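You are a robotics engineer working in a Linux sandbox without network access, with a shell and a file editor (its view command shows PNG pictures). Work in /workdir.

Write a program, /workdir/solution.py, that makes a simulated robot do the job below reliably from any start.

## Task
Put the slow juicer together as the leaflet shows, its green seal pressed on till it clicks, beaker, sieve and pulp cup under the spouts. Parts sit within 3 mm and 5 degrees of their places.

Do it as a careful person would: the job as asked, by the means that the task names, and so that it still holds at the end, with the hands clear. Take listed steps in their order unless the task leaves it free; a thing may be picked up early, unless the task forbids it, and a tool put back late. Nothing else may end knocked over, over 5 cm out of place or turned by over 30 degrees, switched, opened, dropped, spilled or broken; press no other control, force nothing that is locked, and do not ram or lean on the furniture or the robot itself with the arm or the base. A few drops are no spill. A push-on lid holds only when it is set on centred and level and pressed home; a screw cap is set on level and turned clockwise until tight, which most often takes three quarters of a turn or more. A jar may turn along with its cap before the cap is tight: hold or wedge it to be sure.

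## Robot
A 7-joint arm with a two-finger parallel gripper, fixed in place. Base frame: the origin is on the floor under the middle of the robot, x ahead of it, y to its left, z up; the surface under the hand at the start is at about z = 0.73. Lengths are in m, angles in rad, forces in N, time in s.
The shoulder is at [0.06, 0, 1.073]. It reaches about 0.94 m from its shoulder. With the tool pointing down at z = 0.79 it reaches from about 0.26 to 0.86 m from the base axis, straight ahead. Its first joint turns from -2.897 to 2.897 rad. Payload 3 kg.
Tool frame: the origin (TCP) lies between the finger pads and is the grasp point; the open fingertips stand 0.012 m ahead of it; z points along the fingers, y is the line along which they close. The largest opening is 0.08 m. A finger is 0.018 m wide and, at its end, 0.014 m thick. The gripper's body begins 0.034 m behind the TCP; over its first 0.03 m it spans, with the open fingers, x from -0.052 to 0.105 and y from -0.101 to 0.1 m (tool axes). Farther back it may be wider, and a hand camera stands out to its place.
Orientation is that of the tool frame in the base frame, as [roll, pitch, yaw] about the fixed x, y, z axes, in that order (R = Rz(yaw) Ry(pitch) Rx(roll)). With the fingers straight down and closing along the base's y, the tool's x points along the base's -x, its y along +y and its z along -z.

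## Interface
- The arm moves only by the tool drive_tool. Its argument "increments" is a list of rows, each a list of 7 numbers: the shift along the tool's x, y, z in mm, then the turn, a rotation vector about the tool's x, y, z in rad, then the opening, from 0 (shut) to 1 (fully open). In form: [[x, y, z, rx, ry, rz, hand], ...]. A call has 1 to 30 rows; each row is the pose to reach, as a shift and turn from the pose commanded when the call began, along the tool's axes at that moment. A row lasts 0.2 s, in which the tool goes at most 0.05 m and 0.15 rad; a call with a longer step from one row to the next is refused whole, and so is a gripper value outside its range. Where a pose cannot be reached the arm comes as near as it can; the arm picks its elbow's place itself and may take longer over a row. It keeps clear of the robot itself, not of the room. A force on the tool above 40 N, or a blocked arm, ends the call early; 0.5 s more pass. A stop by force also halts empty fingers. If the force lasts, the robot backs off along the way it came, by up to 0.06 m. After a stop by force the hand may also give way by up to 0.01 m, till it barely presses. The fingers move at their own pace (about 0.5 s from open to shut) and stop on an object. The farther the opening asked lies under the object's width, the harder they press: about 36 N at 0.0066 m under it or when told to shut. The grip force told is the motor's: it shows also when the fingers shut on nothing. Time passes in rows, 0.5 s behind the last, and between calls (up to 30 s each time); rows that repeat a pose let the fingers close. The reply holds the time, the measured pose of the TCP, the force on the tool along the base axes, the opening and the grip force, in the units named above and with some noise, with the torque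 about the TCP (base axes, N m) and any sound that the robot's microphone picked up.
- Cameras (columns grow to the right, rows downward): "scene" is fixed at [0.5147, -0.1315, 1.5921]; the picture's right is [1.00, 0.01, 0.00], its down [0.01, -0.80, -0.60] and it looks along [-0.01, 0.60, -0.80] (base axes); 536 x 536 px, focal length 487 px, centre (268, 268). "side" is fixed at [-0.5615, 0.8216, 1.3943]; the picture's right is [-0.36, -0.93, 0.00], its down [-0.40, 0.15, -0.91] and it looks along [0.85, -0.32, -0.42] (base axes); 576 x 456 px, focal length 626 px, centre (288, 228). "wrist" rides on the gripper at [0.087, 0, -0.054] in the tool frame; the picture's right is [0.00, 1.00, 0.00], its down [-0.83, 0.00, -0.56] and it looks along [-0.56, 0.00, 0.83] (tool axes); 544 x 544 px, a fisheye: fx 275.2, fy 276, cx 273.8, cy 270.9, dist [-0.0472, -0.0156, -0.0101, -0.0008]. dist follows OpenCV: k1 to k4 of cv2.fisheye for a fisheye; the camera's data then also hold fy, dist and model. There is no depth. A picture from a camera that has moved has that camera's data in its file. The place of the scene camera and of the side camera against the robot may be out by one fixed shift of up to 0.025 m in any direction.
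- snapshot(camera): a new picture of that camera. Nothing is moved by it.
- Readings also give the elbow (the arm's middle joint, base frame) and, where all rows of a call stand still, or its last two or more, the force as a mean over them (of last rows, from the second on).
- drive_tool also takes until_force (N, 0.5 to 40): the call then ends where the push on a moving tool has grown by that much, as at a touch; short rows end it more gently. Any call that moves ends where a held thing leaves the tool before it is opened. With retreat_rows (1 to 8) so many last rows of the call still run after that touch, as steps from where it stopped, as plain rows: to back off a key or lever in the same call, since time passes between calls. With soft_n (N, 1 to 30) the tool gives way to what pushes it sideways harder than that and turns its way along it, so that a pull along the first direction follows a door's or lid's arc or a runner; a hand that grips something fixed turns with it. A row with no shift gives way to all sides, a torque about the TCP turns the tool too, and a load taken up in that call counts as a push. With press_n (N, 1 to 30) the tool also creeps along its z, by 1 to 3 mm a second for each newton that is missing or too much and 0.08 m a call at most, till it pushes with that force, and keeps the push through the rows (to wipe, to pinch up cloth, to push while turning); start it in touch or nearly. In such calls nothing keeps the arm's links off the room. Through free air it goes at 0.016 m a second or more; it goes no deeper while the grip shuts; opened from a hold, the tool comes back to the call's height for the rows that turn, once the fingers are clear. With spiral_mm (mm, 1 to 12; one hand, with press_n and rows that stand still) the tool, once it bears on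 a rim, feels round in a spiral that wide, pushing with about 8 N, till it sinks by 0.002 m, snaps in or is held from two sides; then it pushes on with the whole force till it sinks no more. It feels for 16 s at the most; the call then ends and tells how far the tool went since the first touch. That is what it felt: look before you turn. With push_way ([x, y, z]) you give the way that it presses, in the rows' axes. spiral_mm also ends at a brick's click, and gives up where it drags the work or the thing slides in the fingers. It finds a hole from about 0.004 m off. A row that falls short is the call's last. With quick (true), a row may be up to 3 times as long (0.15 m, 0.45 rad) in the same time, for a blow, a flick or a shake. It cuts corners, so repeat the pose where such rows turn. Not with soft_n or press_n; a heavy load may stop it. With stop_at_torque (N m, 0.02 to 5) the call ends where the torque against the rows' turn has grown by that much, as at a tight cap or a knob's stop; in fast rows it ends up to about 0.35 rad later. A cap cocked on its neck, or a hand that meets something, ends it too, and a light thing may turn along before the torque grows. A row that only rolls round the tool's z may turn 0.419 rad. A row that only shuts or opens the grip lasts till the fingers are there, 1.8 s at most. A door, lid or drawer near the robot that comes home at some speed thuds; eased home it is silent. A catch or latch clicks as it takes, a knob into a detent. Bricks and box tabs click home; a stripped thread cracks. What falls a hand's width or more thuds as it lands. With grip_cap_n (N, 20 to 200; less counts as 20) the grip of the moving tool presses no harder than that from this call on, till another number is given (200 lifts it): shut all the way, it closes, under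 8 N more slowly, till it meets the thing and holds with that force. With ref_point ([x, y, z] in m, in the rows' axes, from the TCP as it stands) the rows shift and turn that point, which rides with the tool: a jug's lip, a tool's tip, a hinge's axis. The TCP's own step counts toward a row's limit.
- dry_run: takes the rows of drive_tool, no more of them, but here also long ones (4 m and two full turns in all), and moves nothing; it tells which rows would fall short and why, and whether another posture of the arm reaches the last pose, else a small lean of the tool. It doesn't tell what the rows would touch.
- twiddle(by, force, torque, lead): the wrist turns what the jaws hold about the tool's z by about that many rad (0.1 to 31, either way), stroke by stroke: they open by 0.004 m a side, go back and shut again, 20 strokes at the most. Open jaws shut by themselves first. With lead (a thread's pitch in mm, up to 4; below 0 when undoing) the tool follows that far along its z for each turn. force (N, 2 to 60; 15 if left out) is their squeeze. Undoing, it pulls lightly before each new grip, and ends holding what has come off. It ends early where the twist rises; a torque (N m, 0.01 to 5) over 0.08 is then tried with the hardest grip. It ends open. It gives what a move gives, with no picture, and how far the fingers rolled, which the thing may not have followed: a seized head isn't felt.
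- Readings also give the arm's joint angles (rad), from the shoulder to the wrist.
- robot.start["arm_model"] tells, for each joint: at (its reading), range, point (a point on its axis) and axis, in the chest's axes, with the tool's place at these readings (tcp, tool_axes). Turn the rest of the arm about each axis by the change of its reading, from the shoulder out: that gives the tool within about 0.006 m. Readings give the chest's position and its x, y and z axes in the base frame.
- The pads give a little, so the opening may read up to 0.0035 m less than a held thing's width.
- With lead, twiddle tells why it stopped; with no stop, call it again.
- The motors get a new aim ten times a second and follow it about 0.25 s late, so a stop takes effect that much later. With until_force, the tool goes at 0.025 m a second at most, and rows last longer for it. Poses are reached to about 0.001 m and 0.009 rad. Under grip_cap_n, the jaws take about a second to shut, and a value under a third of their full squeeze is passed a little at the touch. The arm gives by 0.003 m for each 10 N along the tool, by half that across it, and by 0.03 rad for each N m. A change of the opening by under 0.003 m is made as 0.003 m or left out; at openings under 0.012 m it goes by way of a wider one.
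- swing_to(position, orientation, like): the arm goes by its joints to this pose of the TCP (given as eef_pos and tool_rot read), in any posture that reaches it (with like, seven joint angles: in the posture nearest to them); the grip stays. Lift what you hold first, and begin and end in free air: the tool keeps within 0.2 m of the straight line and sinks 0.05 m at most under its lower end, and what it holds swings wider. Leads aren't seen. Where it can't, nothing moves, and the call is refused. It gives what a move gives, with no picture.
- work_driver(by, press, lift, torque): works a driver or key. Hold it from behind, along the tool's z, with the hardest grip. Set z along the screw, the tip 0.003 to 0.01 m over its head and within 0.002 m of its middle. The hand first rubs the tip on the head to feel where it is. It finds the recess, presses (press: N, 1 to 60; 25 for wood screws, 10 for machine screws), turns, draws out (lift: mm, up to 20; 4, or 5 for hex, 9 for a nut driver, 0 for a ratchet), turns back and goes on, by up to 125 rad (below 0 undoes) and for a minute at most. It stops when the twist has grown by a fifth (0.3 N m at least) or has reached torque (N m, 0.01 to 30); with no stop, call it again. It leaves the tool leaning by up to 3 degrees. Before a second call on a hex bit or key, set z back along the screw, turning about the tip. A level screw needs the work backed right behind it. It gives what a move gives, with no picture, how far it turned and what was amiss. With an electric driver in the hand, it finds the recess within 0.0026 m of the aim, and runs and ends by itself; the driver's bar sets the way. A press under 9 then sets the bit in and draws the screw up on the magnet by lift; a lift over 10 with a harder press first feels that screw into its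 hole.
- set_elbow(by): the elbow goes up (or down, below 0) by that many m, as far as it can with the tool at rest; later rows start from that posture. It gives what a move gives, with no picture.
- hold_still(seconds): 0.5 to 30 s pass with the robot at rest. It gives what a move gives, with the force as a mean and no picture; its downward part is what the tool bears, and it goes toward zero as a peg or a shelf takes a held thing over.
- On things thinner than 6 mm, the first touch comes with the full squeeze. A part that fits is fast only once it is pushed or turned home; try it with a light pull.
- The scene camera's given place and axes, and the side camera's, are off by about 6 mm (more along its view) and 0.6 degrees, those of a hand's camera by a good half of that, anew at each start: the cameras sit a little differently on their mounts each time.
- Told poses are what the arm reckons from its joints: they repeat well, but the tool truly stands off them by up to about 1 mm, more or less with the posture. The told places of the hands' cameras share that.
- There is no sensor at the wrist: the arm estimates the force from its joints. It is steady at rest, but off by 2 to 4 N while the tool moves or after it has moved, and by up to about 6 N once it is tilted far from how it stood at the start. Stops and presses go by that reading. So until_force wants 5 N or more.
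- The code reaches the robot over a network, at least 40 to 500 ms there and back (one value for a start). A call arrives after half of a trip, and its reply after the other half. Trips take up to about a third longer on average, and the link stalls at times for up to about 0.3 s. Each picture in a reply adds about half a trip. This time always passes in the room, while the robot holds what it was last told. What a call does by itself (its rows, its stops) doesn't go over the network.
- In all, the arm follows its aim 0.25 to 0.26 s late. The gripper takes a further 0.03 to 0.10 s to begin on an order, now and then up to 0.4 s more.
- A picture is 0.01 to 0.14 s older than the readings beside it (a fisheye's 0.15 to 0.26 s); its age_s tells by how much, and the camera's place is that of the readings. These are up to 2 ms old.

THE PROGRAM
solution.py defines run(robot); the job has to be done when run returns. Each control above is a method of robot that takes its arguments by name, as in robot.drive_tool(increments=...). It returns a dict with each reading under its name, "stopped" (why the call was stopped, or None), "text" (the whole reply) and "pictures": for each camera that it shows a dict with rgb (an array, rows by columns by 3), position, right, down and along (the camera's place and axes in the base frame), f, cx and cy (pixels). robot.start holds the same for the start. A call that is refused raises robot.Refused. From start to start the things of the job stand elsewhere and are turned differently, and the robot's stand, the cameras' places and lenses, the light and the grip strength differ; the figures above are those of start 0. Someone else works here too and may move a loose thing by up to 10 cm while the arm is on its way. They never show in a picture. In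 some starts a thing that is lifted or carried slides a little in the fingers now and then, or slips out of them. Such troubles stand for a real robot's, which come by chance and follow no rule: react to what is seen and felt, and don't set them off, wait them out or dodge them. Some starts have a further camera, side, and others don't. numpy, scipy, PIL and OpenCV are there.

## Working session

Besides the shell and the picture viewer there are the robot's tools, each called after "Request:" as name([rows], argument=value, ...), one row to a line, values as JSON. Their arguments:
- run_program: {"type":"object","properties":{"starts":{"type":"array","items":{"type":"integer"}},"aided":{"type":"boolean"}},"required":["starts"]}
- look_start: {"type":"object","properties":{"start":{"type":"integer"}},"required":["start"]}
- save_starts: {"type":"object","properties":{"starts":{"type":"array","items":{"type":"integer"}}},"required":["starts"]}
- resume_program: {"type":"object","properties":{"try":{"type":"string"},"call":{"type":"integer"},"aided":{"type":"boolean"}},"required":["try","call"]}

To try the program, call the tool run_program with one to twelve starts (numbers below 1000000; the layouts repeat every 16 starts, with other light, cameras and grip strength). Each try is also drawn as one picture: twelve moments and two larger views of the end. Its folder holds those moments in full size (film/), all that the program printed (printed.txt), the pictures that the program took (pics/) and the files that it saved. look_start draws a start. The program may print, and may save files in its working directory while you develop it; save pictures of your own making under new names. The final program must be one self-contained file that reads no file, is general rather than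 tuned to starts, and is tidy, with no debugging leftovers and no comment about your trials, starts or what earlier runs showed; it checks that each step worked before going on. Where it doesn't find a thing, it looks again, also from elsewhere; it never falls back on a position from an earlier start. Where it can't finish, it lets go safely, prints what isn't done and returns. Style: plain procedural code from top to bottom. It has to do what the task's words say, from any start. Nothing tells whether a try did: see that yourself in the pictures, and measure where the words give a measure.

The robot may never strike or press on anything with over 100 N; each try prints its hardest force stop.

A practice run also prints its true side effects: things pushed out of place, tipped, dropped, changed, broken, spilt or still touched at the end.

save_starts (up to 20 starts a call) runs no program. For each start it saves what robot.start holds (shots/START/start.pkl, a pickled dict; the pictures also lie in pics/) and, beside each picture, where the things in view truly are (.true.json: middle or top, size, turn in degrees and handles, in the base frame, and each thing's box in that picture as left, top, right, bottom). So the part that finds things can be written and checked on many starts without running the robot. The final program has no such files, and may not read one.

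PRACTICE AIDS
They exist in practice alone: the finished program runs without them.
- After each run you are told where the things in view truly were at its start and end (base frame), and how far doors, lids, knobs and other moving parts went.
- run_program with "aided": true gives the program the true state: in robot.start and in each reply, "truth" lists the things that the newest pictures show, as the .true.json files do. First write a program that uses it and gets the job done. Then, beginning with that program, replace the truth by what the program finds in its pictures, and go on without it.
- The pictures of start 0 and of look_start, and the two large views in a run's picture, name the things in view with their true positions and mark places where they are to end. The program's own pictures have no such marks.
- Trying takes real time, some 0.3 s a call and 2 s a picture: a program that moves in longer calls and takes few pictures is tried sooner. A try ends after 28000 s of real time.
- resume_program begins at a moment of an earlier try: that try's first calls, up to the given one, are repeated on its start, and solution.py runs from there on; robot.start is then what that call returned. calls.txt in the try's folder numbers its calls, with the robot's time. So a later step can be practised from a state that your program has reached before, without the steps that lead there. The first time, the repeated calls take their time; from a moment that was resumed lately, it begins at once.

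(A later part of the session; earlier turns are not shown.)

View /tmp/a.png

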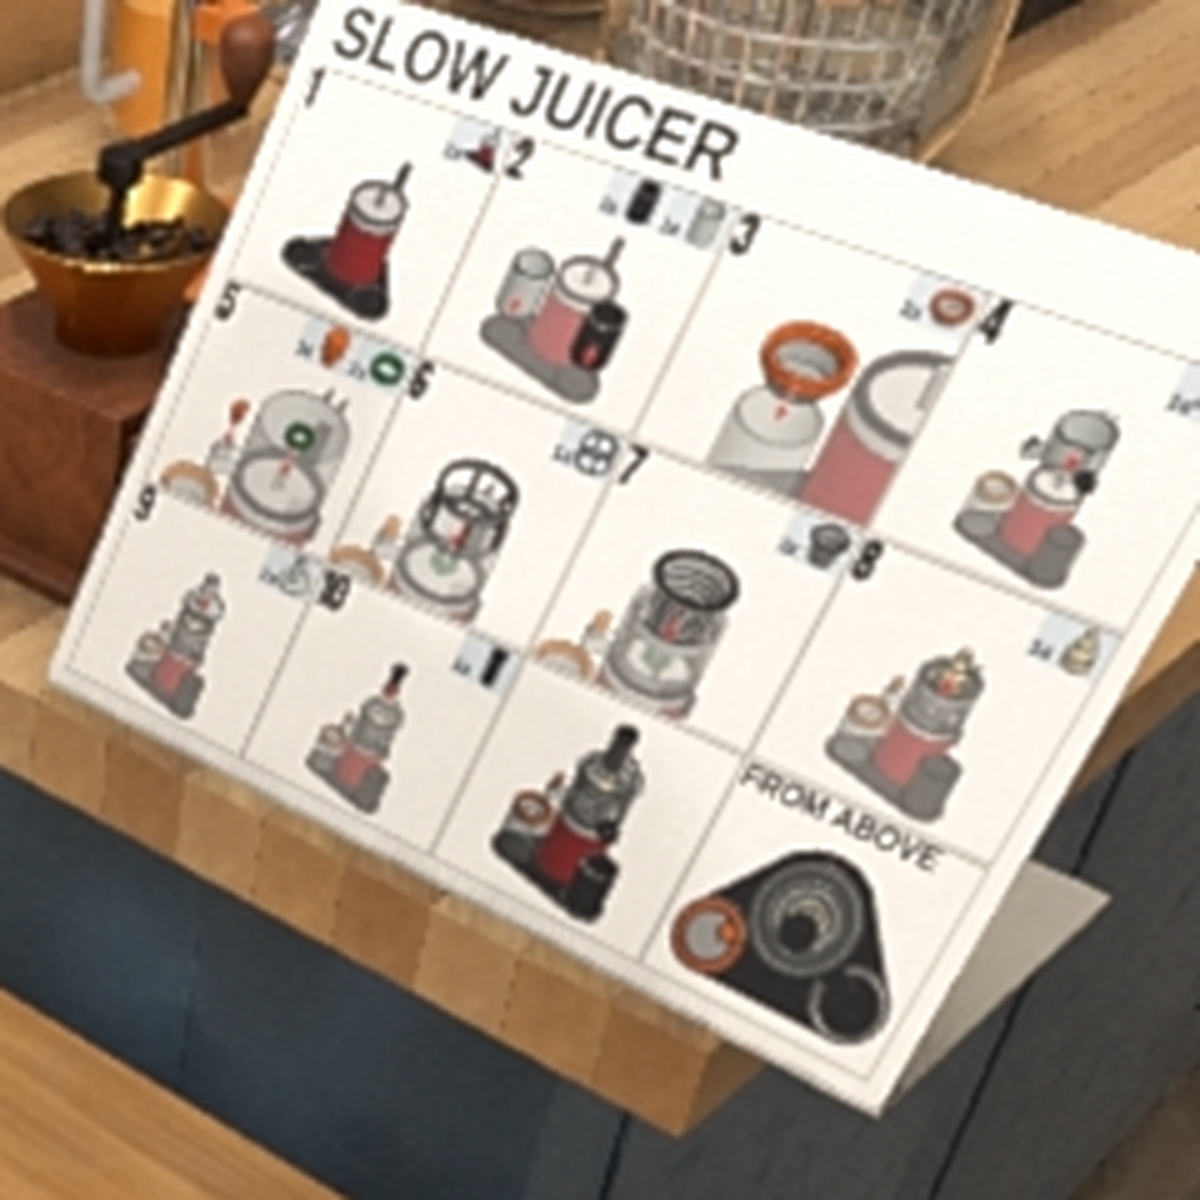

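```bash
mkdir -p /workdir/dev; cd /workdir; cat > dev/base.py <<'EOF'
import numpy as np, cv2, pickle, time
from scipy.spatial.transform import Rotation as Rot
DOWN = np.diag([-1.0, 1.0, -1.0])
CAM_P = np.array([0.087, 0.0, -0.054])
CAM_R = np.array([[0, -0.8269, -0.5624], [1, 0, 0], [0, -0.5624, 0.8269]])
S = {}
def rz(a): return Rot.from_rotvec([0, 0, a]).as_matrix()
def pose(r): return np.array(r["eef_pos"], float), Rot.from_euler("xyz", r["tool_rot"]).as_matrix()
def init(robot):
    S['p'], S['R'] = pose(robot.start); S['g'] = 1.0; S['last']=robot.start
def rows_to(way, step=0.045, turn=0.14):
    rows = []; p, R = S['p'], S['R']
    for q, Q in way:
        w = Rot.from_matrix(R.T @ Q).as_rotvec()
        n = int(max(1, np.ceil(np.linalg.norm(q - p) / step), np.ceil(np.linalg.norm(w) / turn)))
        for k in range(1, n + 1):
            rows.append((p + (q - p) * k / n, R @ Rot.from_rotvec(w * k / n).as_matrix()))
        p, R = q, Q
    return rows
def go(robot, way, g=None, step=0.045, turn=0.14, settle=1, **kw):
    if g is not None: S['g'] = g
    rows = rows_to([(np.array(q, float), Q) for q, Q in way], step, turn)
    rows += [rows[-1]] * settle
    while rows:
        part, rows = rows[:20], rows[20:]
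        inc = [[*(S['R'].T @ (q - S['p']) * 1000), *Rot.from_matrix(S['R'].T @ Q).as_rotvec(), S['g']] for q, Q in part]
        r = robot.drive_tool(increments=[[float(v) for v in x] for x in inc], **kw)
        S['last'] = r
        S['p'], S['R'] = part[-1]
        if r['stopped']:
            S['p'], S['R'] = pose(r)
            break
    return r
def cam_pose(eye, target, up):
    """tool pose with camera at eye looking at target"""
    a = np.array(target, float) - eye; a /= np.linalg.norm(a)
    right = np.cross(a, up); right /= np.linalg.norm(right)
    d = np.cross(a, right)
    R = np.column_stack([right, d, a]) @ CAM_R.T
    u,_,vt=np.linalg.svd(R); R=u@vt
    return eye - R @ CAM_P, R
EOF
cat > dev/e1.py <<'EOF'
def run(robot):
    init(robot)
    T = {t['name']: t for t in robot.start['truth']} if isinstance(robot.start['truth'], list) else robot.start['truth']
    print(robot.start['truth'])
    m = np.array(T['juicer motor']['centre']); u = np.array([1, -1, 0]) / 2 ** .5; v = np.array([1, 1, 0]) / 2 ** .5
    R0 = rz(np.pi / 4) @ DOWN
    r = go(robot, [(m + [0, 0, 0.3], R0)])
    print(r['text'], list(r.keys()), list(r['pictures']))
    r = robot.snapshot(camera='wrist'); print(r['text'], list(r.keys()))
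    r = go(robot, [(m + [0, 0, 0.3] + 0.1*v, R0)])
    r = robot.snapshot(camera='wrist')
EOF
cat dev/base.py dev/e1.py > solution.py
```

```text
(no output)
```

Request:
run_program(starts=[14], aided=true)

```text
start 14: the program ran to its end; ended at 4 s after 4 calls; force stops 0; side effects: none; picture: runs/003_start14/film.png
truly, at the start (base frame, m): juicer motor middle [0.427, 0.286, 0.812], turned -45.0 degrees; juicer bowl middle [0.147, 0.415, 0.774], turned -45.0 degrees; wiper frame middle [0.207, 0.535, 0.762], turned -45.0 degrees; juicer strainer middle [0.322, 0.47, 0.765], turned -45.0 degrees; auger middle [0.581, -0.05, 0.771], turned -45.0 degrees; chute lid middle [0.5, 0.053, 0.781], turned -45.0 degrees; fruit pusher middle [0.757, 0.11, 0.773], turned -25.0 degrees; spout stopper middle [0.187, 0.302, 0.745], turned -26.0 degrees; juice beaker middle [0.568, 0.153, 0.775], turned -45.0 degrees; pulp cup middle [0.65, 0.021, 0.775], turned 61.0 degrees; froth sieve middle [0.672, 0.187, 0.747], turned -45.0 degrees; green seal middle [0.432, 0.636, 0.734], turned -147.0 degrees; right draining tray middle [0.603, 0.083, 0.736], turned -45.0 degrees
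truly, at the end (base frame, m): juicer motor middle [0.427, 0.286, 0.812], turned -45.0 degrees; juicer bowl middle [0.147, 0.415, 0.774], turned -45.0 degrees; wiper frame middle [0.207, 0.535, 0.762], turned -45.0 degrees; juicer strainer middle [0.322, 0.47, 0.765], turned -45.0 degrees; auger middle [0.581, -0.05, 0.771], turned -45.0 degrees; chute lid middle [0.5, 0.053, 0.781], turned -45.0 degrees; fruit pusher middle [0.757, 0.11, 0.773], turned -25.0 degrees; spout stopper middle [0.187, 0.302, 0.745], turned -26.0 degrees; juice beaker middle [0.568, 0.153, 0.775], turned -45.0 degrees; pulp cup middle [0.65, 0.021, 0.775], turned 61.0 degrees; froth sieve middle [0.672, 0.187, 0.747], turned -45.0 degrees; green seal middle [0.432, 0.636, 0.734], turned -147.0 degrees; juicer leaflet middle [0.765, 0.588, 1.033], turned -45.0 degrees
aw': -45.0, 'tilt': 0, 'foot_top_z': [0.73, 0.895]}, {'name': 'juicer bowl', 'centre': [0.147, 0.415, 0.774], 'size': [0.163, 0.134, 0.08], 'yaw': -45.0, 'tilt': 0, 'foot_top_z': [0.734, 0.814]}, {'name': 'wiper frame', 'centre': [0.207, 0.535, 0.762], 'size': [0.104, 0.104, 0.056], 'yaw': -45.0, 'tilt': 0, 'foot_top_z': [0.734, 0.79]}, {'name': 'juicer strainer', 'centre': [0.322, 0.47, 0.765], 'size': [0.104, 0.104, 0.062], 'yaw': -45.0, 'tilt': 0, 'foot_top_z': [0.734, 0.795]}, {'name': 'auger', 'centre': [0.581, -0.05, 0.771], 'size': [0.058, 0.058, 0.075], 'yaw': -45.0, 'tilt': 0, 'foot_top_z': [0.734, 0.809]}, {'name': 'chute lid', 'centre': [0.5, 0.053, 0.781], 'size': [0.12, 0.131, 0.095], 'yaw': -45.0, 'tilt': 0, 'foot_top_z': [0.734, 0.829]}, {'name': 'fruit pusher', 'centre': [0.757, 0.11, 0.773], 'size': [0.044, 0.044, 0.078], 'yaw': -25.0, 'tilt': 0, 'foot_top_z': [0.734, 0.812]}, {'name': 'spout stopper', 'centre':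 [0.187, 0.302, 0.745], 'size': [0.018, 0.018, 0.022], 'yaw': -26.0, 'tilt': 0, 'foot_top_z': [0.734, 0.756]}, {'name': 'juice beaker', 'centre': [0.568, 0.153, 0.775], 'size': [0.072, 0.072, 0.082], 'yaw': -45.0, 'tilt': 0, 'foot_top_z': [0.734, 0.816]}, {'name': 'pulp cup', 'centre': [0.65, 0.021, 0.775], 'size': [0.072, 0.072, 0.082], 'yaw': 61.0, 'tilt': 0, 'foot_top_z': [0.734, 0.816]}, {'name': 'froth sieve', 'centre': [0.672, 0.187, 0.747], 'size': [0.074, 0.072, 0.026], 'yaw': -45.0, 'tilt': 0, 'foot_top_z': [0.734, 0.76]}, {'name': 'green seal', 'centre': [0.432, 0.636, 0.734], 'size': [0.034, 0.032, 0.009], 'yaw': -147.0, 'tilt': 0, 'foot_top_z': [0.73, 0.739]}, {'name': 'right draining tray', 'centre': [0.603, 0.083, 0.736], 'size': [0.25, 0.35, 0.012], 'yaw': -45.0, 'tilt': 0, 'foot_top_z': [0.73, 0.742]}]
time: 2.0
eef_pos: [0.4266, 0.286, 1.1116]
tool_rot: [-3.136, 0.0, -2.354]
contact_force: [-0.4, 0.6, 1.4]
torque: [-0.09, -0.07, -0.13]
grip_width: 0.0801
grip_force: 0.2
joint angles: [0.691, -0.278, -0.024, 2.267, -0.014, 1.152, -0.113]
elbow: [0.056, -0.006, 1.4]
joints allow a turn about the tool's z of: [2.269, -3.665]
chest position: [-0.0001, -0.0001, 1.073]
chest axes: [[1.0, 0.0001, 0.0], [-0.0001, 1.0, 0.0], [0.0, 0.0, 1.0]] ['stopped', 'text', 'time', 'eef_pos', 'tool_rot', 'contact_force', 'torque', 'grip_width', 'grip_force', 'joint angles', 'elbow', "joints allow a turn about the tool's z of", 'chest position', 'chest axes', 'truth', 'pictures'] []
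taken ['stopped', 'text', 'taken', 'truth', 'pictures']
```

```bash
cd /workdir; ls -R runs/003_start14; cat runs/003_start14/calls.txt; cat runs/003_start14/pics/*wrist.json
```

```text
runs/003_start14:
calls.txt
film
film.png
pics
printed.txt
solution.py

runs/003_start14/film:
00_0s.png
01_0s.png
02_0s.png
03_0s.png
04_0s.png
05_0s.png
06_4s.png
07_4s.png
08_4s.png
09_4s.png
10_4s.png
11_4s.png

runs/003_start14/pics:
000_scene.json
000_scene.png
000_side.json
000_side.png
000_wrist.json
000_wrist.png
002_wrist.json
002_wrist.png
004_wrist.json
004_wrist.png
1 2.0 s drive_tool
2 2.0 s snapshot
3 3.5 s drive_tool
4 3.5 s snapshot
{"position": [0.3035, 0.1298, 1.1081], "right": [0.0013, 1.0, 0.0003], "down": [0.827, -0.0013, 0.5623], "along": [0.5623, -0.0005, -0.827], "f": 275.2, "cx": 273.8, "cy": 270.9, "fy": 276.0, "dist": [-0.0472, -0.0156, -0.0101, -0.0008], "model": "fisheye", "age_s": 0.179}{"position": [0.366, 0.2251, 1.1649], "right": [-0.7076, 0.7066, -0.0057], "down": [0.5816, 0.5871, 0.5631], "along": [0.4012, 0.395, -0.8264], "f": 275.2, "cx": 273.8, "cy": 270.9, "fy": 276.0, "dist": [-0.0472, -0.0156, -0.0101, -0.0008], "model": "fisheye", "age_s": 0.187}{"position": [0.4365, 0.2953, 1.1648], "right": [-0.7078, 0.7064, -0.0032], "down": [0.5824, 0.5862, 0.5631], "along": [0.3997, 0.3967, -0.8264], "f": 275.2, "cx": 273.8, "cy": 270.9, "fy": 276.0, "dist": [-0.0472, -0.0156, -0.0101, -0.0008], "model": "fisheye", "age_s": 0.181}
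```

View /workdir/runs/003_start14/film.png

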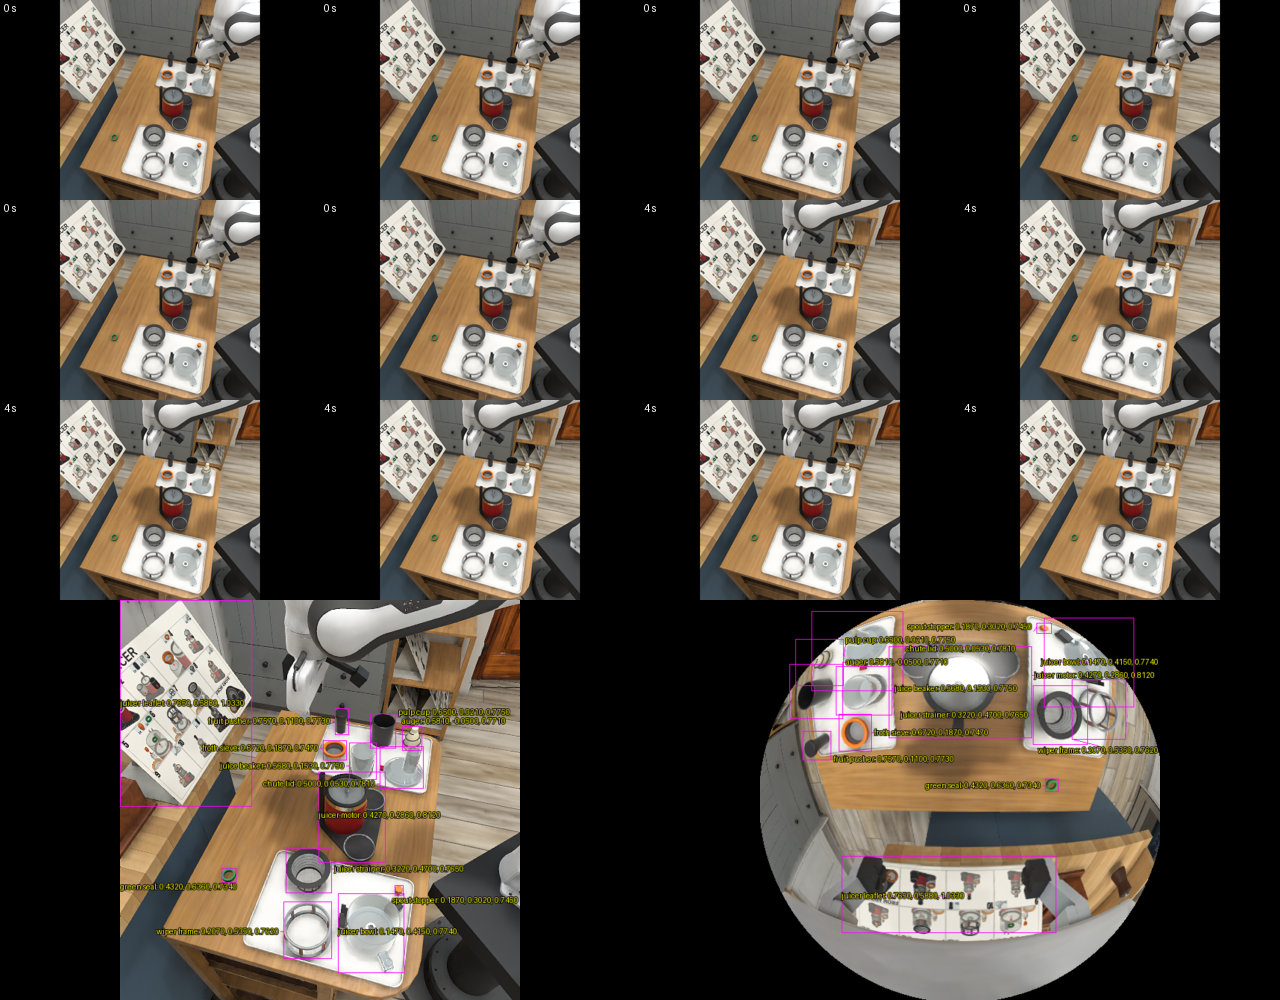

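```bash
cd /workdir; cat > dev/e1.py <<'EOF'
def run(robot):
    init(robot)
    T = {t['name']: t for t in robot.start['truth']}
    m = np.array(T['juicer motor']['centre']); u = np.array([1, -1, 0]) / 2 ** .5; v = np.array([1, 1, 0]) / 2 ** .5; z=np.array([0,0,1.])
    R0 = rz(np.pi / 4) @ DOWN
    r = go(robot, [(m + [0, 0, 0.3], R0)])
    c = np.array([0.765,0.588,1.033]) - 0.015*v
    a=np.radians(30); n=-v*np.cos(a)+z*np.sin(a); up=v*np.sin(a)+z*np.cos(a)
    pics=[]
    for j,row in enumerate([0.075,-0.015,-0.1]):
        for col in [-0.15,-0.05,0.05,0.15][::(1 if j%2==0 else -1)]:
            t=c+up*row+u*col
            p,R=cam_pose(t+n*0.145,t,-z)
            r=go(robot,[(p,R)],settle=2)
            print(row,col,p,r['eef_pos'],r['stopped'])
            pics.append(robot.snapshot(camera='wrist')['pictures']['wrist'])
    pickle.dump(pics,open('leaf.pkl','wb'))
EOF
cat dev/base.py dev/e1.py > solution.py
```

```text
(no output)
```

Request:
run_program(starts=[14], aided=true)

```text
start 14: the program ran to its end; ended at 23 s after 25 calls; force stops 0; side effects: none; picture: runs/004_start14/film.png
truly, at the start (base frame, m): juicer motor middle [0.427, 0.286, 0.812], turned -45.0 degrees; juicer bowl middle [0.147, 0.415, 0.774], turned -45.0 degrees; wiper frame middle [0.207, 0.535, 0.762], turned -45.0 degrees; juicer strainer middle [0.322, 0.47, 0.765], turned -45.0 degrees; auger middle [0.581, -0.05, 0.771], turned -45.0 degrees; chute lid middle [0.5, 0.053, 0.781], turned -45.0 degrees; fruit pusher middle [0.757, 0.11, 0.773], turned -25.0 degrees; spout stopper middle [0.187, 0.302, 0.745], turned -26.0 degrees; juice beaker middle [0.568, 0.153, 0.775], turned -45.0 degrees; pulp cup middle [0.65, 0.021, 0.775], turned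 61.0 degrees; froth sieve middle [0.672, 0.187, 0.747], turned -45.0 degrees; green seal middle [0.432, 0.636, 0.734], turned -147.0 degrees; right draining tray middle [0.603, 0.083, 0.736], turned -45.0 degrees
truly, at the end (base frame, m): juicer motor middle [0.427, 0.286, 0.812], turned -45.0 degrees; juicer bowl middle [0.147, 0.415, 0.774], turned -45.0 degrees; wiper frame middle [0.207, 0.535, 0.762], turned -45.0 degrees; juicer strainer middle [0.322, 0.47, 0.765], turned -45.0 degrees; auger middle [0.581, -0.05, 0.771], turned -45.0 degrees; chute lid middle [0.5, 0.053, 0.781], turned -45.0 degrees; fruit pusher middle [0.757, 0.11, 0.773], turned -25.0 degrees; spout stopper middle [0.187, 0.302, 0.745], turned -26.0 degrees; juice beaker middle [0.568, 0.153, 0.775], turned -45.0 degrees; pulp cup middle [0.65, 0.021, 0.775], turned 61.0 degrees; froth sieve middle [0.672, 0.187, 0.747], turned -45.0 degrees; green seal middle [0.432, 0.636, 0.734], turned -147.0 degrees; juicer leaflet middle [0.765, 0.588, 1.033], turned -45.0 degrees; coffee mill drawer middle [0.599, 0.801, 0.944], slid to -0.0 (shut 0.0, open 0.07); coffee mill middle [0.58, 0.82, 0.982], turned 45.0 degrees; coffee mill crank middle [0.621, 0.861, 1.088], turned to -0.0 degrees (shut 0.0, open 360.0)
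truly, parts that move: coffee mill crank turns from 0 (shut) to 360 (open) degrees: -0 at the start, -0 to -0 on the way, -0 at the end; coffee mill drawer slides from 0 (shut) to 70 (open) mm: -0 at the start, -0 to -0 on the way, -0 at the end; pepper mill crank turns from 0 (shut) to 360 (open) degrees: 0 at the start, 0 to 0 on the way, 0 at the end
0.075 -0.15 [0.65805195 0.69318398 1.1596628 ] [0.6173, 0.6227, 1.1516] None
0.075 -0.05 [0.72876263 0.6224733  1.1596628 ] [0.6877, 0.5514, 1.1517] None
0.075 0.05 [0.7994733  0.55176263 1.1596628 ] [0.7095, 0.5271, 1.1515] None
0.075 0.15 [0.87018398 0.48105195 1.1596628 ] [0.7172, 0.5173, 1.1506] None
-0.015 0.15 [0.83836418 0.44923214 1.08172051] [0.6822, 0.4815, 1.0765] None
-0.015 0.05 [0.7676535  0.51994282 1.08172051] [0.611, 0.5522, 1.0761] None
-0.015 -0.05 [0.69694282 0.5906535  1.08172051] [0.5407, 0.6224, 1.0755] None
-0.015 -0.15 [0.62623214 0.66136418 1.08172051] [0.4696, 0.6935, 1.0749] None
-0.1 -0.15 [0.59618011 0.63131214 1.00810835] [0.4362, 0.6595, 1.0054] None
-0.1 -0.05 [0.66689078 0.56060146 1.00810835] [0.5073, 0.5888, 1.0047] None
-0.1 0.05 [0.73760146 0.48989078 1.00810835] [0.5777, 0.518, 1.005] None
-0.1 0.15 [0.80831214 0.41918011 1.00810835] [0.6483, 0.4474, 1.0049] None
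```

```bash
cd /workdir; ls runs/004_start14; cat > dev/vis.py <<'EOF'
import numpy as np, cv2
def project(c,P):
    P=np.asarray(P,float); d=P-c['position']
    x=d@c['right']; y=d@c['down']; z=d@c['along']
    if c.get('model')=='fisheye':
        r=np.hypot(x,y)+1e-12; th=np.arctan2(r,z); k=c['dist']; t2=th*th
        td=th*(1+t2*(k[0]+t2*(k[1]+t2*(k[2]+t2*k[3]))))
        return np.stack([c['cx']+c['f']*td*x/r, c['cy']+c['fy']*td*y/r],-1)
    return np.stack([c['cx']+c['f']*x/z, c['cy']+c['f']*y/z],-1)
def plane(c,o,a,b,w,h,res):
    X,Y=np.meshgrid((np.arange(w)-w/2+.5)*res,(np.arange(h)-h/2+.5)*res)
    uv=project(c,np.array(o)+X[...,None]*a+Y[...,None]*b).astype(np.float32)
    return cv2.remap(c['rgb'],uv[...,0],uv[...,1],cv2.INTER_CUBIC)
def look(c,t,size,n,up=(0,0,1)):
    a=np.array(t)-c['position']; a/=np.linalg.norm(a); r=np.cross(a,up); r/=np.linalg.norm(r); d=np.cross(a,r)
    return plane(c,t,r,d,n,n,size/n)
def save(f,im): cv2.imwrite(f,im[...,::-1])
def grid(ims,n):
    ims=list(ims)
    while len(ims)%n: ims.append(np.zeros_like(ims[0]))
    return np.vstack([np.hstack(ims[i:i+n]) for i in range(0,len(ims),n)])
EOF
python3 -c "
import sys; sys.path.insert(0,'dev')
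from vis import *; import pickle
P=pickle.load(open('runs/004_start14/leaf.pkl','rb'))
save('/tmp/a.png',grid([P[i]['rgb'][::-1,::-1] for i in (0,3,5,6)],2))
"
```

```text
calls.txt
film
film.png
leaf.pkl
pics
printed.txt
solution.py
```

View /tmp/a.png

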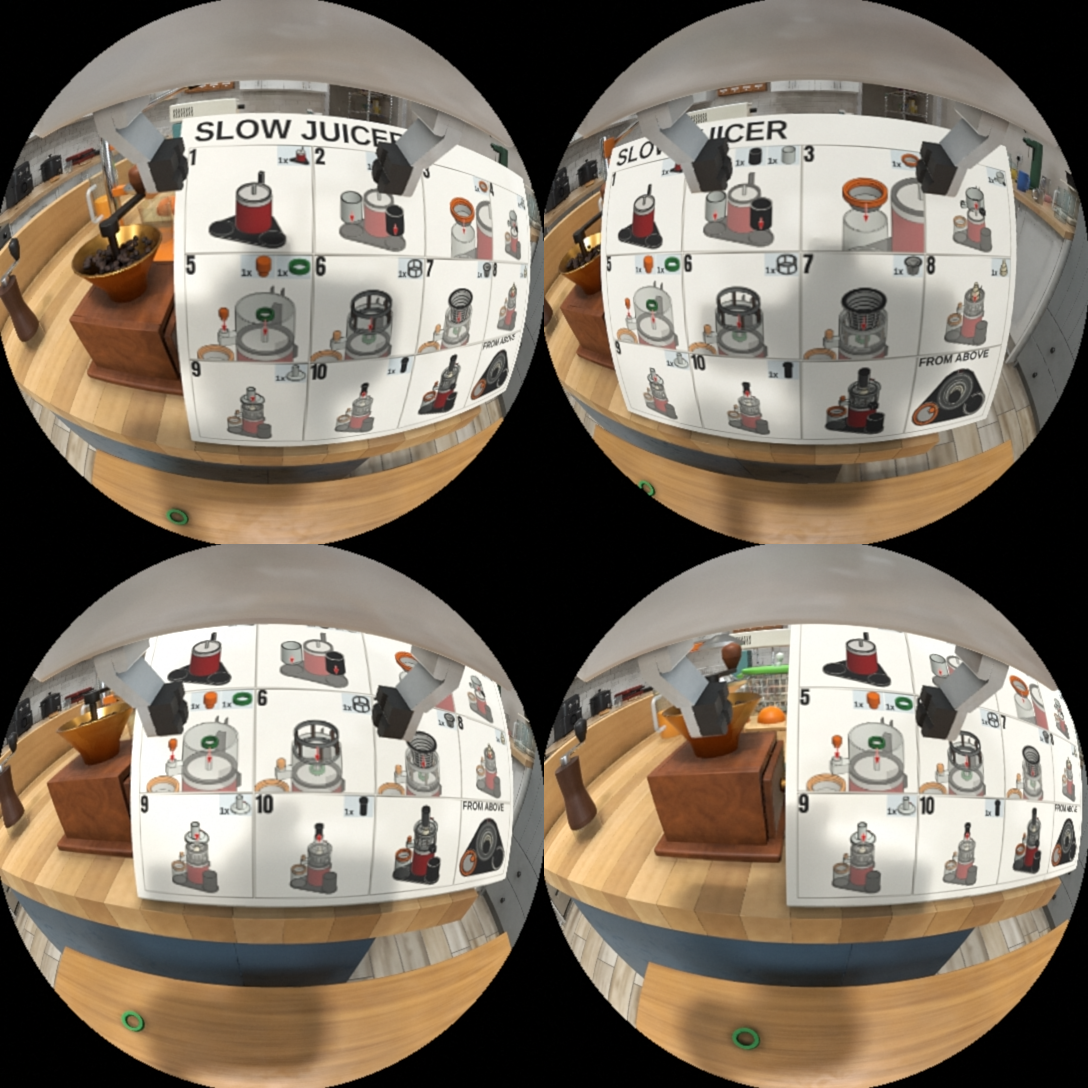

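```bash
cd /workdir; python3 -c "
import sys; sys.path.insert(0,'dev')
from vis import *; import pickle
P=pickle.load(open('runs/004_start14/leaf.pkl','rb'))
u = np.array([1, -1, 0]) / 2 ** .5; v = np.array([1, 1, 0]) / 2 ** .5; z=np.array([0,0,1.])
c = np.array([0.765,0.588,1.033]) - 0.025*v
a=np.radians(30); up=v*np.sin(a)+z*np.cos(a)
save('/tmp/a.png',np.vstack([np.hstack([plane(P[0],c+up*0.03-u*0.105,u,-up,760,760,0.00028),plane(P[3],c+up*0.03+u*0.105,u,-up,760,760,0.00028)]),np.hstack([plane(P[5],c-up*0.1-u*0.105,u,-up,760,400,0.00028),plane(P[4],c-up*0.1+u*0.105,u,-up,760,400,0.00028)])]))
"
```

```text
(no output)
```

View /tmp/a.png

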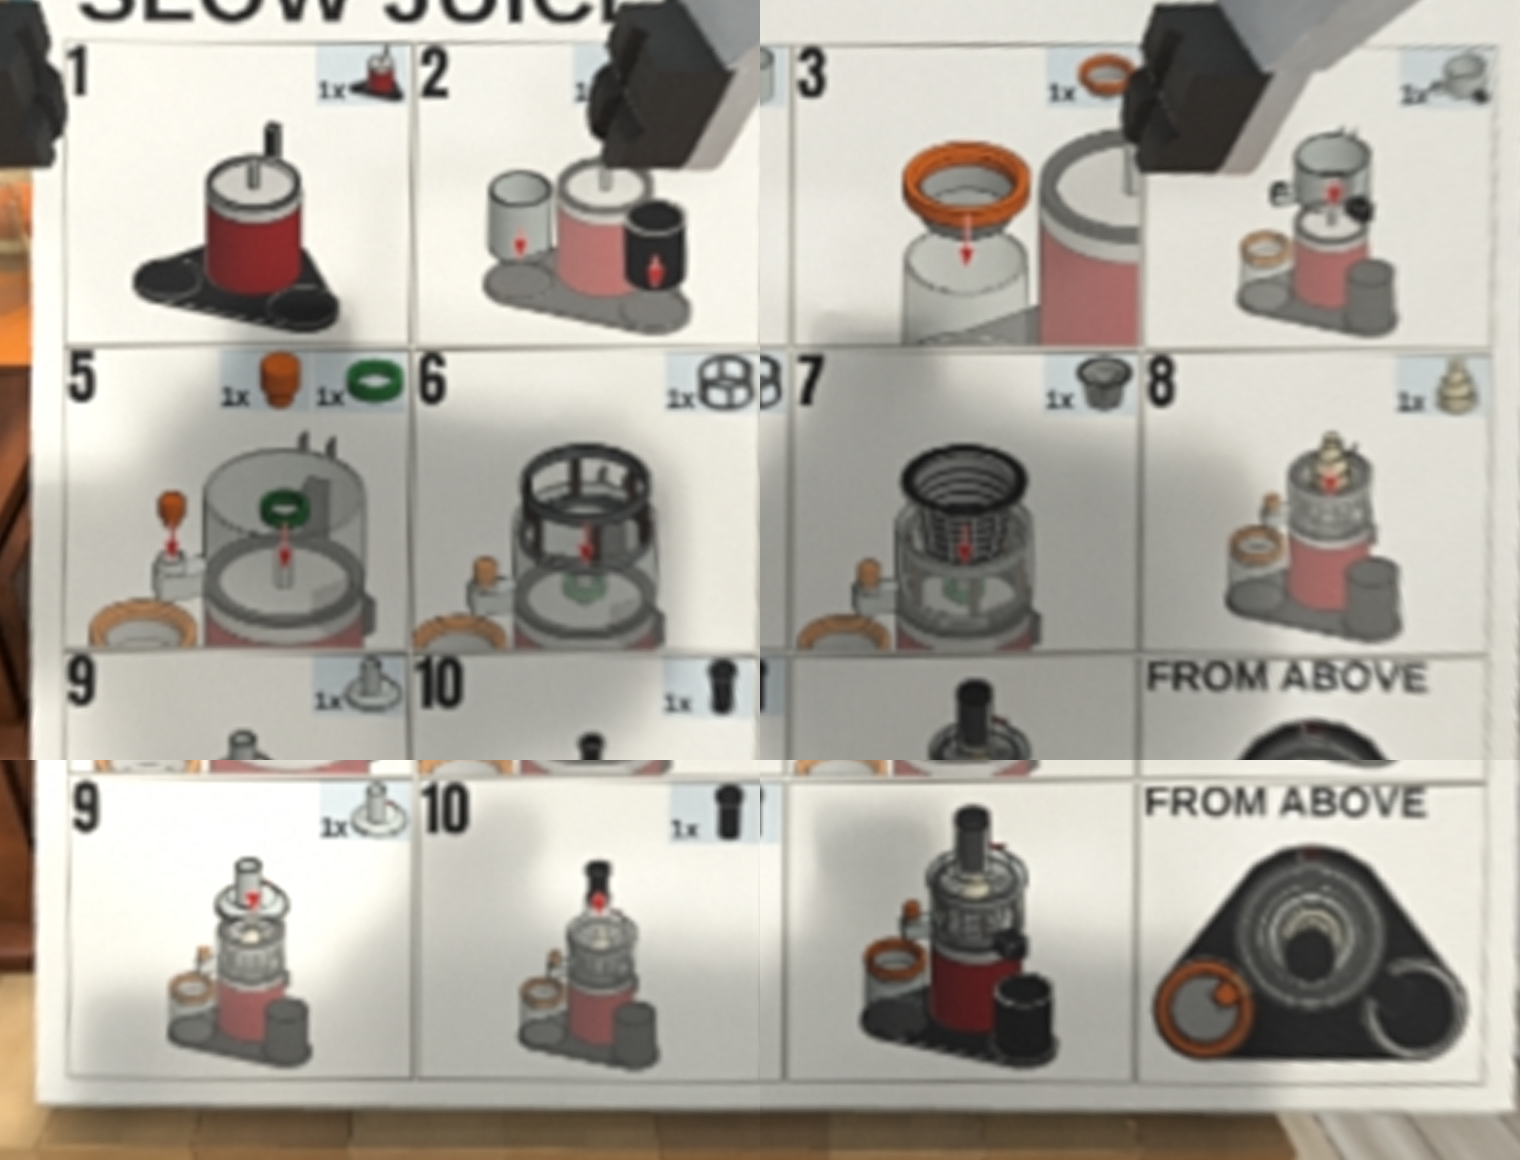

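```bash
cd /workdir; cat > dev/e1.py <<'EOF'
def view(robot,t,yaw,tilt,dist,zmin):
    R = rz(np.radians(yaw)) @ Rot.from_rotvec([0,-np.radians(tilt),0]).as_matrix() @ DOWN
    a = R @ CAM_R[:,2]
    while True:
        p = t - a*dist - R@CAM_P
        if p[2]>=zmin and (t-a*dist)[2]>zmin+0.02: break
        dist+=0.005
    return p,R
def run(robot):
    init(robot)
    T = {t['name']: t for t in robot.start['truth']}
    pics=[]
    names=['juicer motor','juicer bowl','spout stopper','wiper frame','juicer strainer','green seal','juice beaker','froth sieve','fruit pusher','pulp cup','auger','chute lid']
    for n in names:
        t=np.array(T[n]['centre']); az=np.degrees(np.arctan2(t[1],t[0]-.06))
        zmin=0.87
        if n=='juicer motor': t=t+[0.01,0.01,0.03]; zmin=0.93
        if n=='green seal': zmin=0.77
        if n=='spout stopper': zmin=0.79
        if n in('froth sieve','fruit pusher','pulp cup','auger','wiper frame','juicer bowl'): zmin=0.845
        V=[(az-90,0),(az,0),(az+90,0),(az+180,0),(az+90,-30),(az+90,25),(az,-30)]
        if n=='spout stopper': V=[(az-90,0),(az,0),(az+90,0)]
        if n=='green seal': V=[(az-90,0),(az,0),(az+90,0),(az+90,25),(az,-30)]
        for yaw,tilt in V:
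            p,R=view(robot,t,yaw,tilt,0.13,zmin+(0.02 if tilt else 0))
            h=max(0.96,p[2],S['p'][2])
            way=[([*S['p'][:2],h],S['R'])]
            cur=np.degrees(np.arctan2(-S['R'][1,0],-S['R'][0,0])); cur=(cur-az+135)%360-135+az
            if abs(cur-yaw)>150: way.append(([*(S['p'][:2]+p[:2])/2,h],rz(np.radians((cur+yaw)/2))@DOWN))
            r=go(robot,way+[([*p[:2],h],R)],settle=0)
            e=np.linalg.norm(pose(r)[0]-S['p'])
            if e>0.004 or r['stopped']:
                print(n,yaw,tilt,r['text']); S['p'],S['R']=pose(r); continue
            r=go(robot,[(p,R)],settle=2)
            e=np.linalg.norm(pose(r)[0]-S['p'])
            if e>0.004 or r['stopped']:
                print(n,yaw,tilt,r['text']); S['p'],S['R']=pose(r)
            c=robot.snapshot(camera='wrist')['pictures']['wrist']; c['name']=n; c['tool']=pose(r); c['view']=(yaw,tilt); c['t']=t
            pics.append(c)
    pickle.dump((pics,T),open('parts.pkl','wb'))
EOF
cat dev/base.py dev/e1.py > solution.py
```

```text
(no output)
```

Request:
run_program(starts=[14], aided=true)

```text
start 14: the program ran to its end; ended at 390 s after 232 calls; force stops 3, the hardest at 367 N; side effects: none; picture: runs/005_start14/film.png
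truly, at the start (base frame, m): juicer motor middle [0.427, 0.286, 0.812], turned -45.0 degrees; juicer bowl middle [0.147, 0.415, 0.774], turned -45.0 degrees; wiper frame middle [0.207, 0.535, 0.762], turned -45.0 degrees; juicer strainer middle [0.322, 0.47, 0.765], turned -45.0 degrees; auger middle [0.581, -0.05, 0.771], turned -45.0 degrees; chute lid middle [0.5, 0.053, 0.781], turned -45.0 degrees; fruit pusher middle [0.757, 0.11, 0.773], turned -25.0 degrees; spout stopper middle [0.187, 0.302, 0.745], turned -26.0 degrees; juice beaker middle [0.568, 0.153, 0.775], turned -45.0 degrees; pulp cup middle [0.65, 0.021, 0.775], turned 61.0 degrees; froth sieve middle [0.672, 0.187, 0.747], turned -45.0 degrees; green seal middle [0.432, 0.636, 0.734], turned -147.0 degrees; right draining tray middle [0.603, 0.083, 0.736], turned -45.0 degrees
truly, at the end (base frame, m): juicer motor middle [0.427, 0.286, 0.812], turned -45.0 degrees; juicer bowl middle [0.147, 0.415, 0.774], turned -45.0 degrees; wiper frame middle [0.207, 0.535, 0.762], turned -45.0 degrees; juicer strainer middle [0.322, 0.47, 0.765], turned -45.0 degrees; auger middle [0.581, -0.05, 0.771], turned -45.0 degrees; chute lid middle [0.5, 0.053, 0.781], turned -45.0 degrees; fruit pusher middle [0.757, 0.11, 0.773], turned -25.0 degrees; spout stopper middle [0.187, 0.302, 0.745], turned -26.0 degrees; juice beaker middle [0.568, 0.153, 0.775], turned -45.0 degrees; pulp cup middle [0.65, 0.021, 0.775], turned 61.0 degrees; froth sieve middle [0.672, 0.187, 0.747], turned -45.0 degrees; green seal middle [0.432, 0.636, 0.734], turned -147.0 degrees; right draining tray middle [0.603, 0.083, 0.736], turned -45.0 degrees
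truly, parts that move: coffee mill drawer slides from 0 (shut) to 70 (open) mm: -0 at the start, -0 to -0 on the way, -0 at the end; coffee mill crank turns from 0 (shut) to 360 (open) degrees: -0 at the start, -0 to -0 on the way, -0 at the end
.007, -0.532]
contact_force: [-7.1, -4.2, 4.4]
torque: [0.22, -0.7, -0.11]
grip_width: 0.0801
grip_force: 0.1
joint angles: [1.189, 0.834, -0.168, 1.396, 0.15, 0.883, -1.623]
elbow: [0.18, 0.2631, 1.2247]
joints allow a turn about the tool's z of: [4.014, -2.269]
chest position: [-0.0003, -0.0003, 1.073]
chest axes: [[1.0, 0.0, 0.0002], [0.0, 1.0, 0.0002], [-0.0002, -0.0002, 1.0]]
stops so far: 2, the hardest at 367 N
stopped in row 5: the force on the tool passed its limit at 181 N (the readings are from after the stop); the commanded pose is now the measured one
green seal 149.67639313745002 25 time: 173.8
eef_pos: [0.46, 0.6253, 0.874]
tool_rot: [-3.138, 0.437, -0.529]
contact_force: [-3.0, -0.6, 2.4]
torque: [0.02, -0.56, -0.36]
grip_width: 0.0801
grip_force: 0.0
joint angles: [0.899, 0.881, 0.016, 1.255, 0.473, 1.112, -1.939]
elbow: [0.2439, 0.2329, 1.2099]
joints allow a turn about the tool's z of: [4.189, -2.094]
chest position: [-0.0001, -0.0002, 1.073]
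chest axes: [[1.0, 0.0, 0.0001], [0.0, 1.0, 0.0001], [-0.0001, -0.0001, 1.0]]
stops so far: 3, the hardest at 367 N
stopped in row 4: the force on the tool passed its limit at 149 N (the readings are from after the stop); the commanded pose is now the measured one
green seal 59.67639313745001 -30 time: 176.5
eef_pos: [0.4535, 0.6464, 0.9593]
tool_rot: [2.936, -0.075, -1.346]
contact_force: [-1.4, -0.8, 0.0]
torque: [-0.07, -0.11, -0.12]
grip_width: 0.0801
grip_force: 0.0
joint angles: [1.04, 1.182, -0.162, 0.445, 0.237, 1.721, -0.813]
elbow: [0.235, 0.2719, 1.1171]
out of reach, approached as far as the arm can: row 10 (row 10: the arm is stretched; short by 0.006 m and 0.157 rad)
joints allow a turn about the tool's z of: [2.793, -2.967]
chest position: [-0.0001, -0.0001, 1.073]
chest axes: [[1.0, 0.0, 0.0], [0.0, 1.0, 0.0], [0.0, 0.0, 1.0]]
stops so far: 3, the hardest at 367 N
fruit pusher 8.968405309406862 -30 time: 283.7
eef_pos: [0.7866, 0.0899, 0.9599]
tool_rot: [2.974, -0.255, -2.485]
contact_force: [-0.4, 1.1, 0.7]
torque: [-0.23, -0.01, -0.04]
grip_width: 0.0801
grip_force: 0.2
joint angles: [0.265, 1.229, -0.628, 0.419, 0.574, 1.871, -0.613]
elbow: [0.3822, 0.0369, 1.1161]
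out of reach, approached as far as the arm can: row 12 (row 12: the arm is stretched; short by 0.007 m and 0.122 rad)
joints allow a turn about the tool's z of: [2.618, -3.142]
chest position: [-0.0001, -0.0001, 1.073]
chest axes: [[1.0, 0.0, 0.0], [0.0, 1.0, 0.0], [0.0, 0.0, 1.0]]
stops so far: 3, the hardest at 367 N
```

```bash
cd /workdir; head -c 2500 runs/005_start14/printed.txt; python3 -c "
import sys; sys.path.insert(0,'dev')
from vis import *; import pickle
P,T=pickle.load(open('runs/005_start14/parts.pkl','rb'))
for i,c in enumerate(P): print(i,c['name'],np.round(c['view']),c['tool'][0], end=' ; ')
save('/tmp/a.png',grid([c['rgb'] for c in P if c['name']=='green seal'],2))
"
```

```text
green seal -30.323606862549987 0 time: 159.5
eef_pos: [0.4435, 0.6293, 0.8647]
tool_rot: [3.14, 0.003, 2.618]
contact_force: [-3.9, -0.8, 3.3]
torque: [0.27, -0.42, 0.0]
grip_width: 0.0801
grip_force: 0.0
joint angles: [1.473, 0.946, -0.637, 1.339, 0.588, 1.045, 1.265]
elbow: [0.1379, 0.2891, 1.204]
joints allow a turn about the tool's z of: [0.873, -5.411]
chest position: [-0.0001, -0.0002, 1.073]
chest axes: [[1.0, 0.0, 0.0], [0.0, 1.0, 0.0001], [0.0, -0.0001, 1.0]]
stops so far: 1, the hardest at 367 N
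stopped in row 4: the force on the tool passed its limit at 367 N (the readings are from after the stop); the commanded pose is now the measured one
green seal 149.67639313745002 0 time: 170.2
eef_pos: [0.421, 0.6451, 0.8557]
tool_rot: [-3.101, -0.007, -0.532]
contact_force: [-7.1, -4.2, 4.4]
torque: [0.22, -0.7, -0.11]
grip_width: 0.0801
grip_force: 0.1
joint angles: [1.189, 0.834, -0.168, 1.396, 0.15, 0.883, -1.623]
elbow: [0.18, 0.2631, 1.2247]
joints allow a turn about the tool's z of: [4.014, -2.269]
chest position: [-0.0003, -0.0003, 1.073]
chest axes: [[1.0, 0.0, 0.0002], [0.0, 1.0, 0.0002], [-0.0002, -0.0002, 1.0]]
stops so far: 2, the hardest at 367 N
stopped in row 5: the force on the tool passed its limit at 181 N (the readings are from after the stop); the commanded pose is now the measured one
green seal 149.67639313745002 25 time: 173.8
eef_pos: [0.46, 0.6253, 0.874]
tool_rot: [-3.138, 0.437, -0.529]
contact_force: [-3.0, -0.6, 2.4]
torque: [0.02, -0.56, -0.36]
grip_width: 0.0801
grip_force: 0.0
joint angles: [0.899, 0.881, 0.016, 1.255, 0.473, 1.112, -1.939]
elbow: [0.2439, 0.2329, 1.2099]
joints allow a turn about the tool's z of: [4.189, -2.094]
chest position: [-0.0001, -0.0002, 1.073]
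chest axes: [[1.0, 0.0, 0.0001], [0.0, 1.0, 0.0001], [-0.0001, -0.0001, 1.0]]
stops so far: 3, the hardest at 367 N
stopped in row 4: the force on the tool passed its limit at 149 N (the readings are from after the stop); the commanded pose is now the measured one
green seal 59.67639313745001 -30 time: 176.5
eef_pos: [0.4535, 0.6464, 0.9593]
tool_rot: [2.936, -0.075, -1.346]
contact_force: [-1.4, -0.8, 0.0]
torque: [-0.07, -0.11, -0.12]
grip_width: 0.0801
grip_force: 0.0
joint angles: [1.04, 1.182, -0.162, 0.445, 0.237, 1.721, -0.813]
elbow: [0.235, 0.2719, 1.1171]
out of reach, approached as far as the arm can: row 10 (row 10: the arm is stretched; short by 0.006 m and 0.157 rad)
joints allow a turn about the tool's z of: [2.793, -2.967]
chest position: [0 juicer motor [-52.   0.] [0.43   0.305  0.9326] ; 1 juicer motor [38.  0.] [0.4278 0.2892 0.9331] ; 2 juicer motor [128.   0.] [0.4442 0.287  0.9329] ; 3 juicer motor [218.   0.] [0.4459 0.3032 0.9333] ; 4 juicer motor [128. -30.] [0.4162 0.3222 0.9512] ; 5 juicer motor [128.  25.] [0.5091 0.2036 0.9603] ; 6 juicer motor [ 38. -30.] [0.4638 0.3166 0.9518] ; 7 juicer bowl [-12.   0.] [0.1465 0.4147 0.8478] ; 8 juicer bowl [78.  0.] [0.1468 0.4144 0.8482] ; 9 juicer bowl [168.   0.] [0.1473 0.4147 0.8479] ; 10 juicer bowl [258.   0.] [0.1469 0.4151 0.8481] ; 11 juicer bowl [168. -30.] [0.1128 0.4215 0.8675] ; 12 juicer bowl [168.  25.] [0.2324 0.3967 0.874 ] ; 13 juicer bowl [ 78. -30.] [0.154  0.4488 0.8678] ; 14 spout stopper [-23.   0.] [0.2    0.2963 0.7981] ; 15 spout stopper [67.  0.] [0.1927 0.3137 0.7982] ; 16 spout stopper [157.   0.] [0.1742 0.3068 0.7984] ; 17 wiper frame [-15.   0.] [0.1988 0.5366 0.8482] ; 18 wiper frame [75.  0.] [0.205  0.5258 0.8484] ; 19 wiper frame [165.   0.] [0.2154 0.532  0.8481] ;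 20 wiper frame [255.   0.] [0.209  0.5427 0.8482] ; 21 wiper frame [165. -30.] [0.1745 0.5434 0.8657] ; 22 wiper frame [165.  25.] [0.3122 0.5056 0.8749] ; 23 wiper frame [ 75. -30.] [0.2159 0.5674 0.8655] ; 24 juicer strainer [-29.   0.] [0.3021 0.4806 0.8724] ; 25 juicer strainer [61.  0.] [0.3111 0.4496 0.8722] ; 26 juicer strainer [151.   0.] [0.3418 0.4584 0.8723] ; 27 juicer strainer [241.   0.] [0.3329 0.4894 0.8717] ; 28 juicer strainer [151. -30.] [0.2938 0.4853 0.894 ] ; 29 juicer strainer [151.  25.] [0.4476 0.4002 0.8984] ; 30 juicer strainer [ 61. -30.] [0.3379 0.4978 0.8943] ; 31 green seal [-30.   0.] [0.4435 0.6293 0.8647] ; 32 green seal [60.  0.] [0.4387 0.6473 0.7876] ; 33 green seal [150.   0.] [0.421  0.6451 0.8557] ; 34 green seal [150.  25.] [0.46   0.6253 0.874 ] ; 35 juice beaker [-73.   0.] [0.5641 0.169  0.8736] ; 36 juice beaker [17.  0.] [0.5531 0.1479 0.8736] ; 37 juice beaker [107.   0.] [0.5743 0.137  0.8743] ; 38 juice beaker [197.   0.] [0.5858 0.1579 0.8735] ; 39 juice beaker [107. -30.] [0.5602 0.1847 0.8941] ; 40 juice beaker [107.  25.] [0.6063 0.0326 0.8987] ; 41 juice beaker [ 17. -30.] [0.6007 0.1623 0.8938] ; 42 froth sieve [-73.   0.] [0.6682 0.2038 0.8455] ; 43 froth sieve [17.  0.] [0.6574 0.1825 0.846 ] ; 44 froth sieve [107.   0.] [0.6779 0.1709 0.8456] ; 45 froth sieve [197.   0.] [0.6897 0.1923 0.8452] ; 46 froth sieve [107. -30.] [0.6635 0.2188 0.8661] ; 47 froth sieve [107.  25.] [0.7123 0.0629 0.8728] ; 48 froth sieve [ 17. -30.] [0.7045 0.1971 0.8656] ; 49 fruit pusher [-81.   0.] [0.7579 0.1109 0.8464] ; 50 fruit pusher [9. 0.] [0.7587 0.1105 0.8465] ; 51 fruit pusher [99.  0.] [0.7582 0.1106 0.8464] ; 52 fruit pusher [189.   0.] [0.7584 0.1106 0.8468] ; 53 fruit pusher [ 99. -30.] [0.753  0.145  0.8662] ; 54 fruit pusher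 [99. 25.] [0.7727 0.025  0.8727] ; 55 pulp cup [-88.   0.] [0.6495 0.0177 0.8445] ; 56 pulp cup [2. 0.] [0.6518 0.02   0.8442] ; 57 pulp cup [92.  0.] [0.6491 0.0227 0.8448] ; 58 pulp cup [182.   0.] [0.6468 0.0198 0.845 ] ; 59 pulp cup [ 92. -30.] [0.6485 0.0549 0.8693] ; 60 pulp cup [92. 25.] [ 0.6526 -0.0628  0.872 ] ; 61 pulp cup [  2. -30.] [0.6843 0.0216 0.8693] ; 62 auger [-95.   0.] [ 0.58   -0.0505  0.8449] ; 63 auger [-5.  0.] [ 0.5798 -0.0511  0.8443] ; 64 auger [85.  0.] [ 0.58   -0.0511  0.8444] ; 65 auger [175.   0.] [ 0.5805 -0.0511  0.8449] ; 66 auger [ 85. -30.] [ 0.5837 -0.0165  0.865 ] ; 67 auger [85. 25.] [ 0.5714 -0.1418  0.8728] ; 68 auger [ -5. -30.] [ 0.6144 -0.054   0.8647] ; 69 chute lid [-83.   0.] [0.4976 0.0636 0.8721] ; 70 chute lid [7. 0.] [0.4882 0.0512 0.8719] ; 71 chute lid [97.  0.] [0.501  0.0407 0.8721] ; 72 chute lid [187.   0.] [0.5113 0.0538 0.8718] ; 73 chute lid [ 97. -30.] [0.4957 0.0856 0.8905] ; 74 chute lid [97. 25.] [ 0.5141 -0.0638  0.8989] ; 75 chute lid [  7. -30.] [0.5325 0.0561 0.89  ] ; 
```

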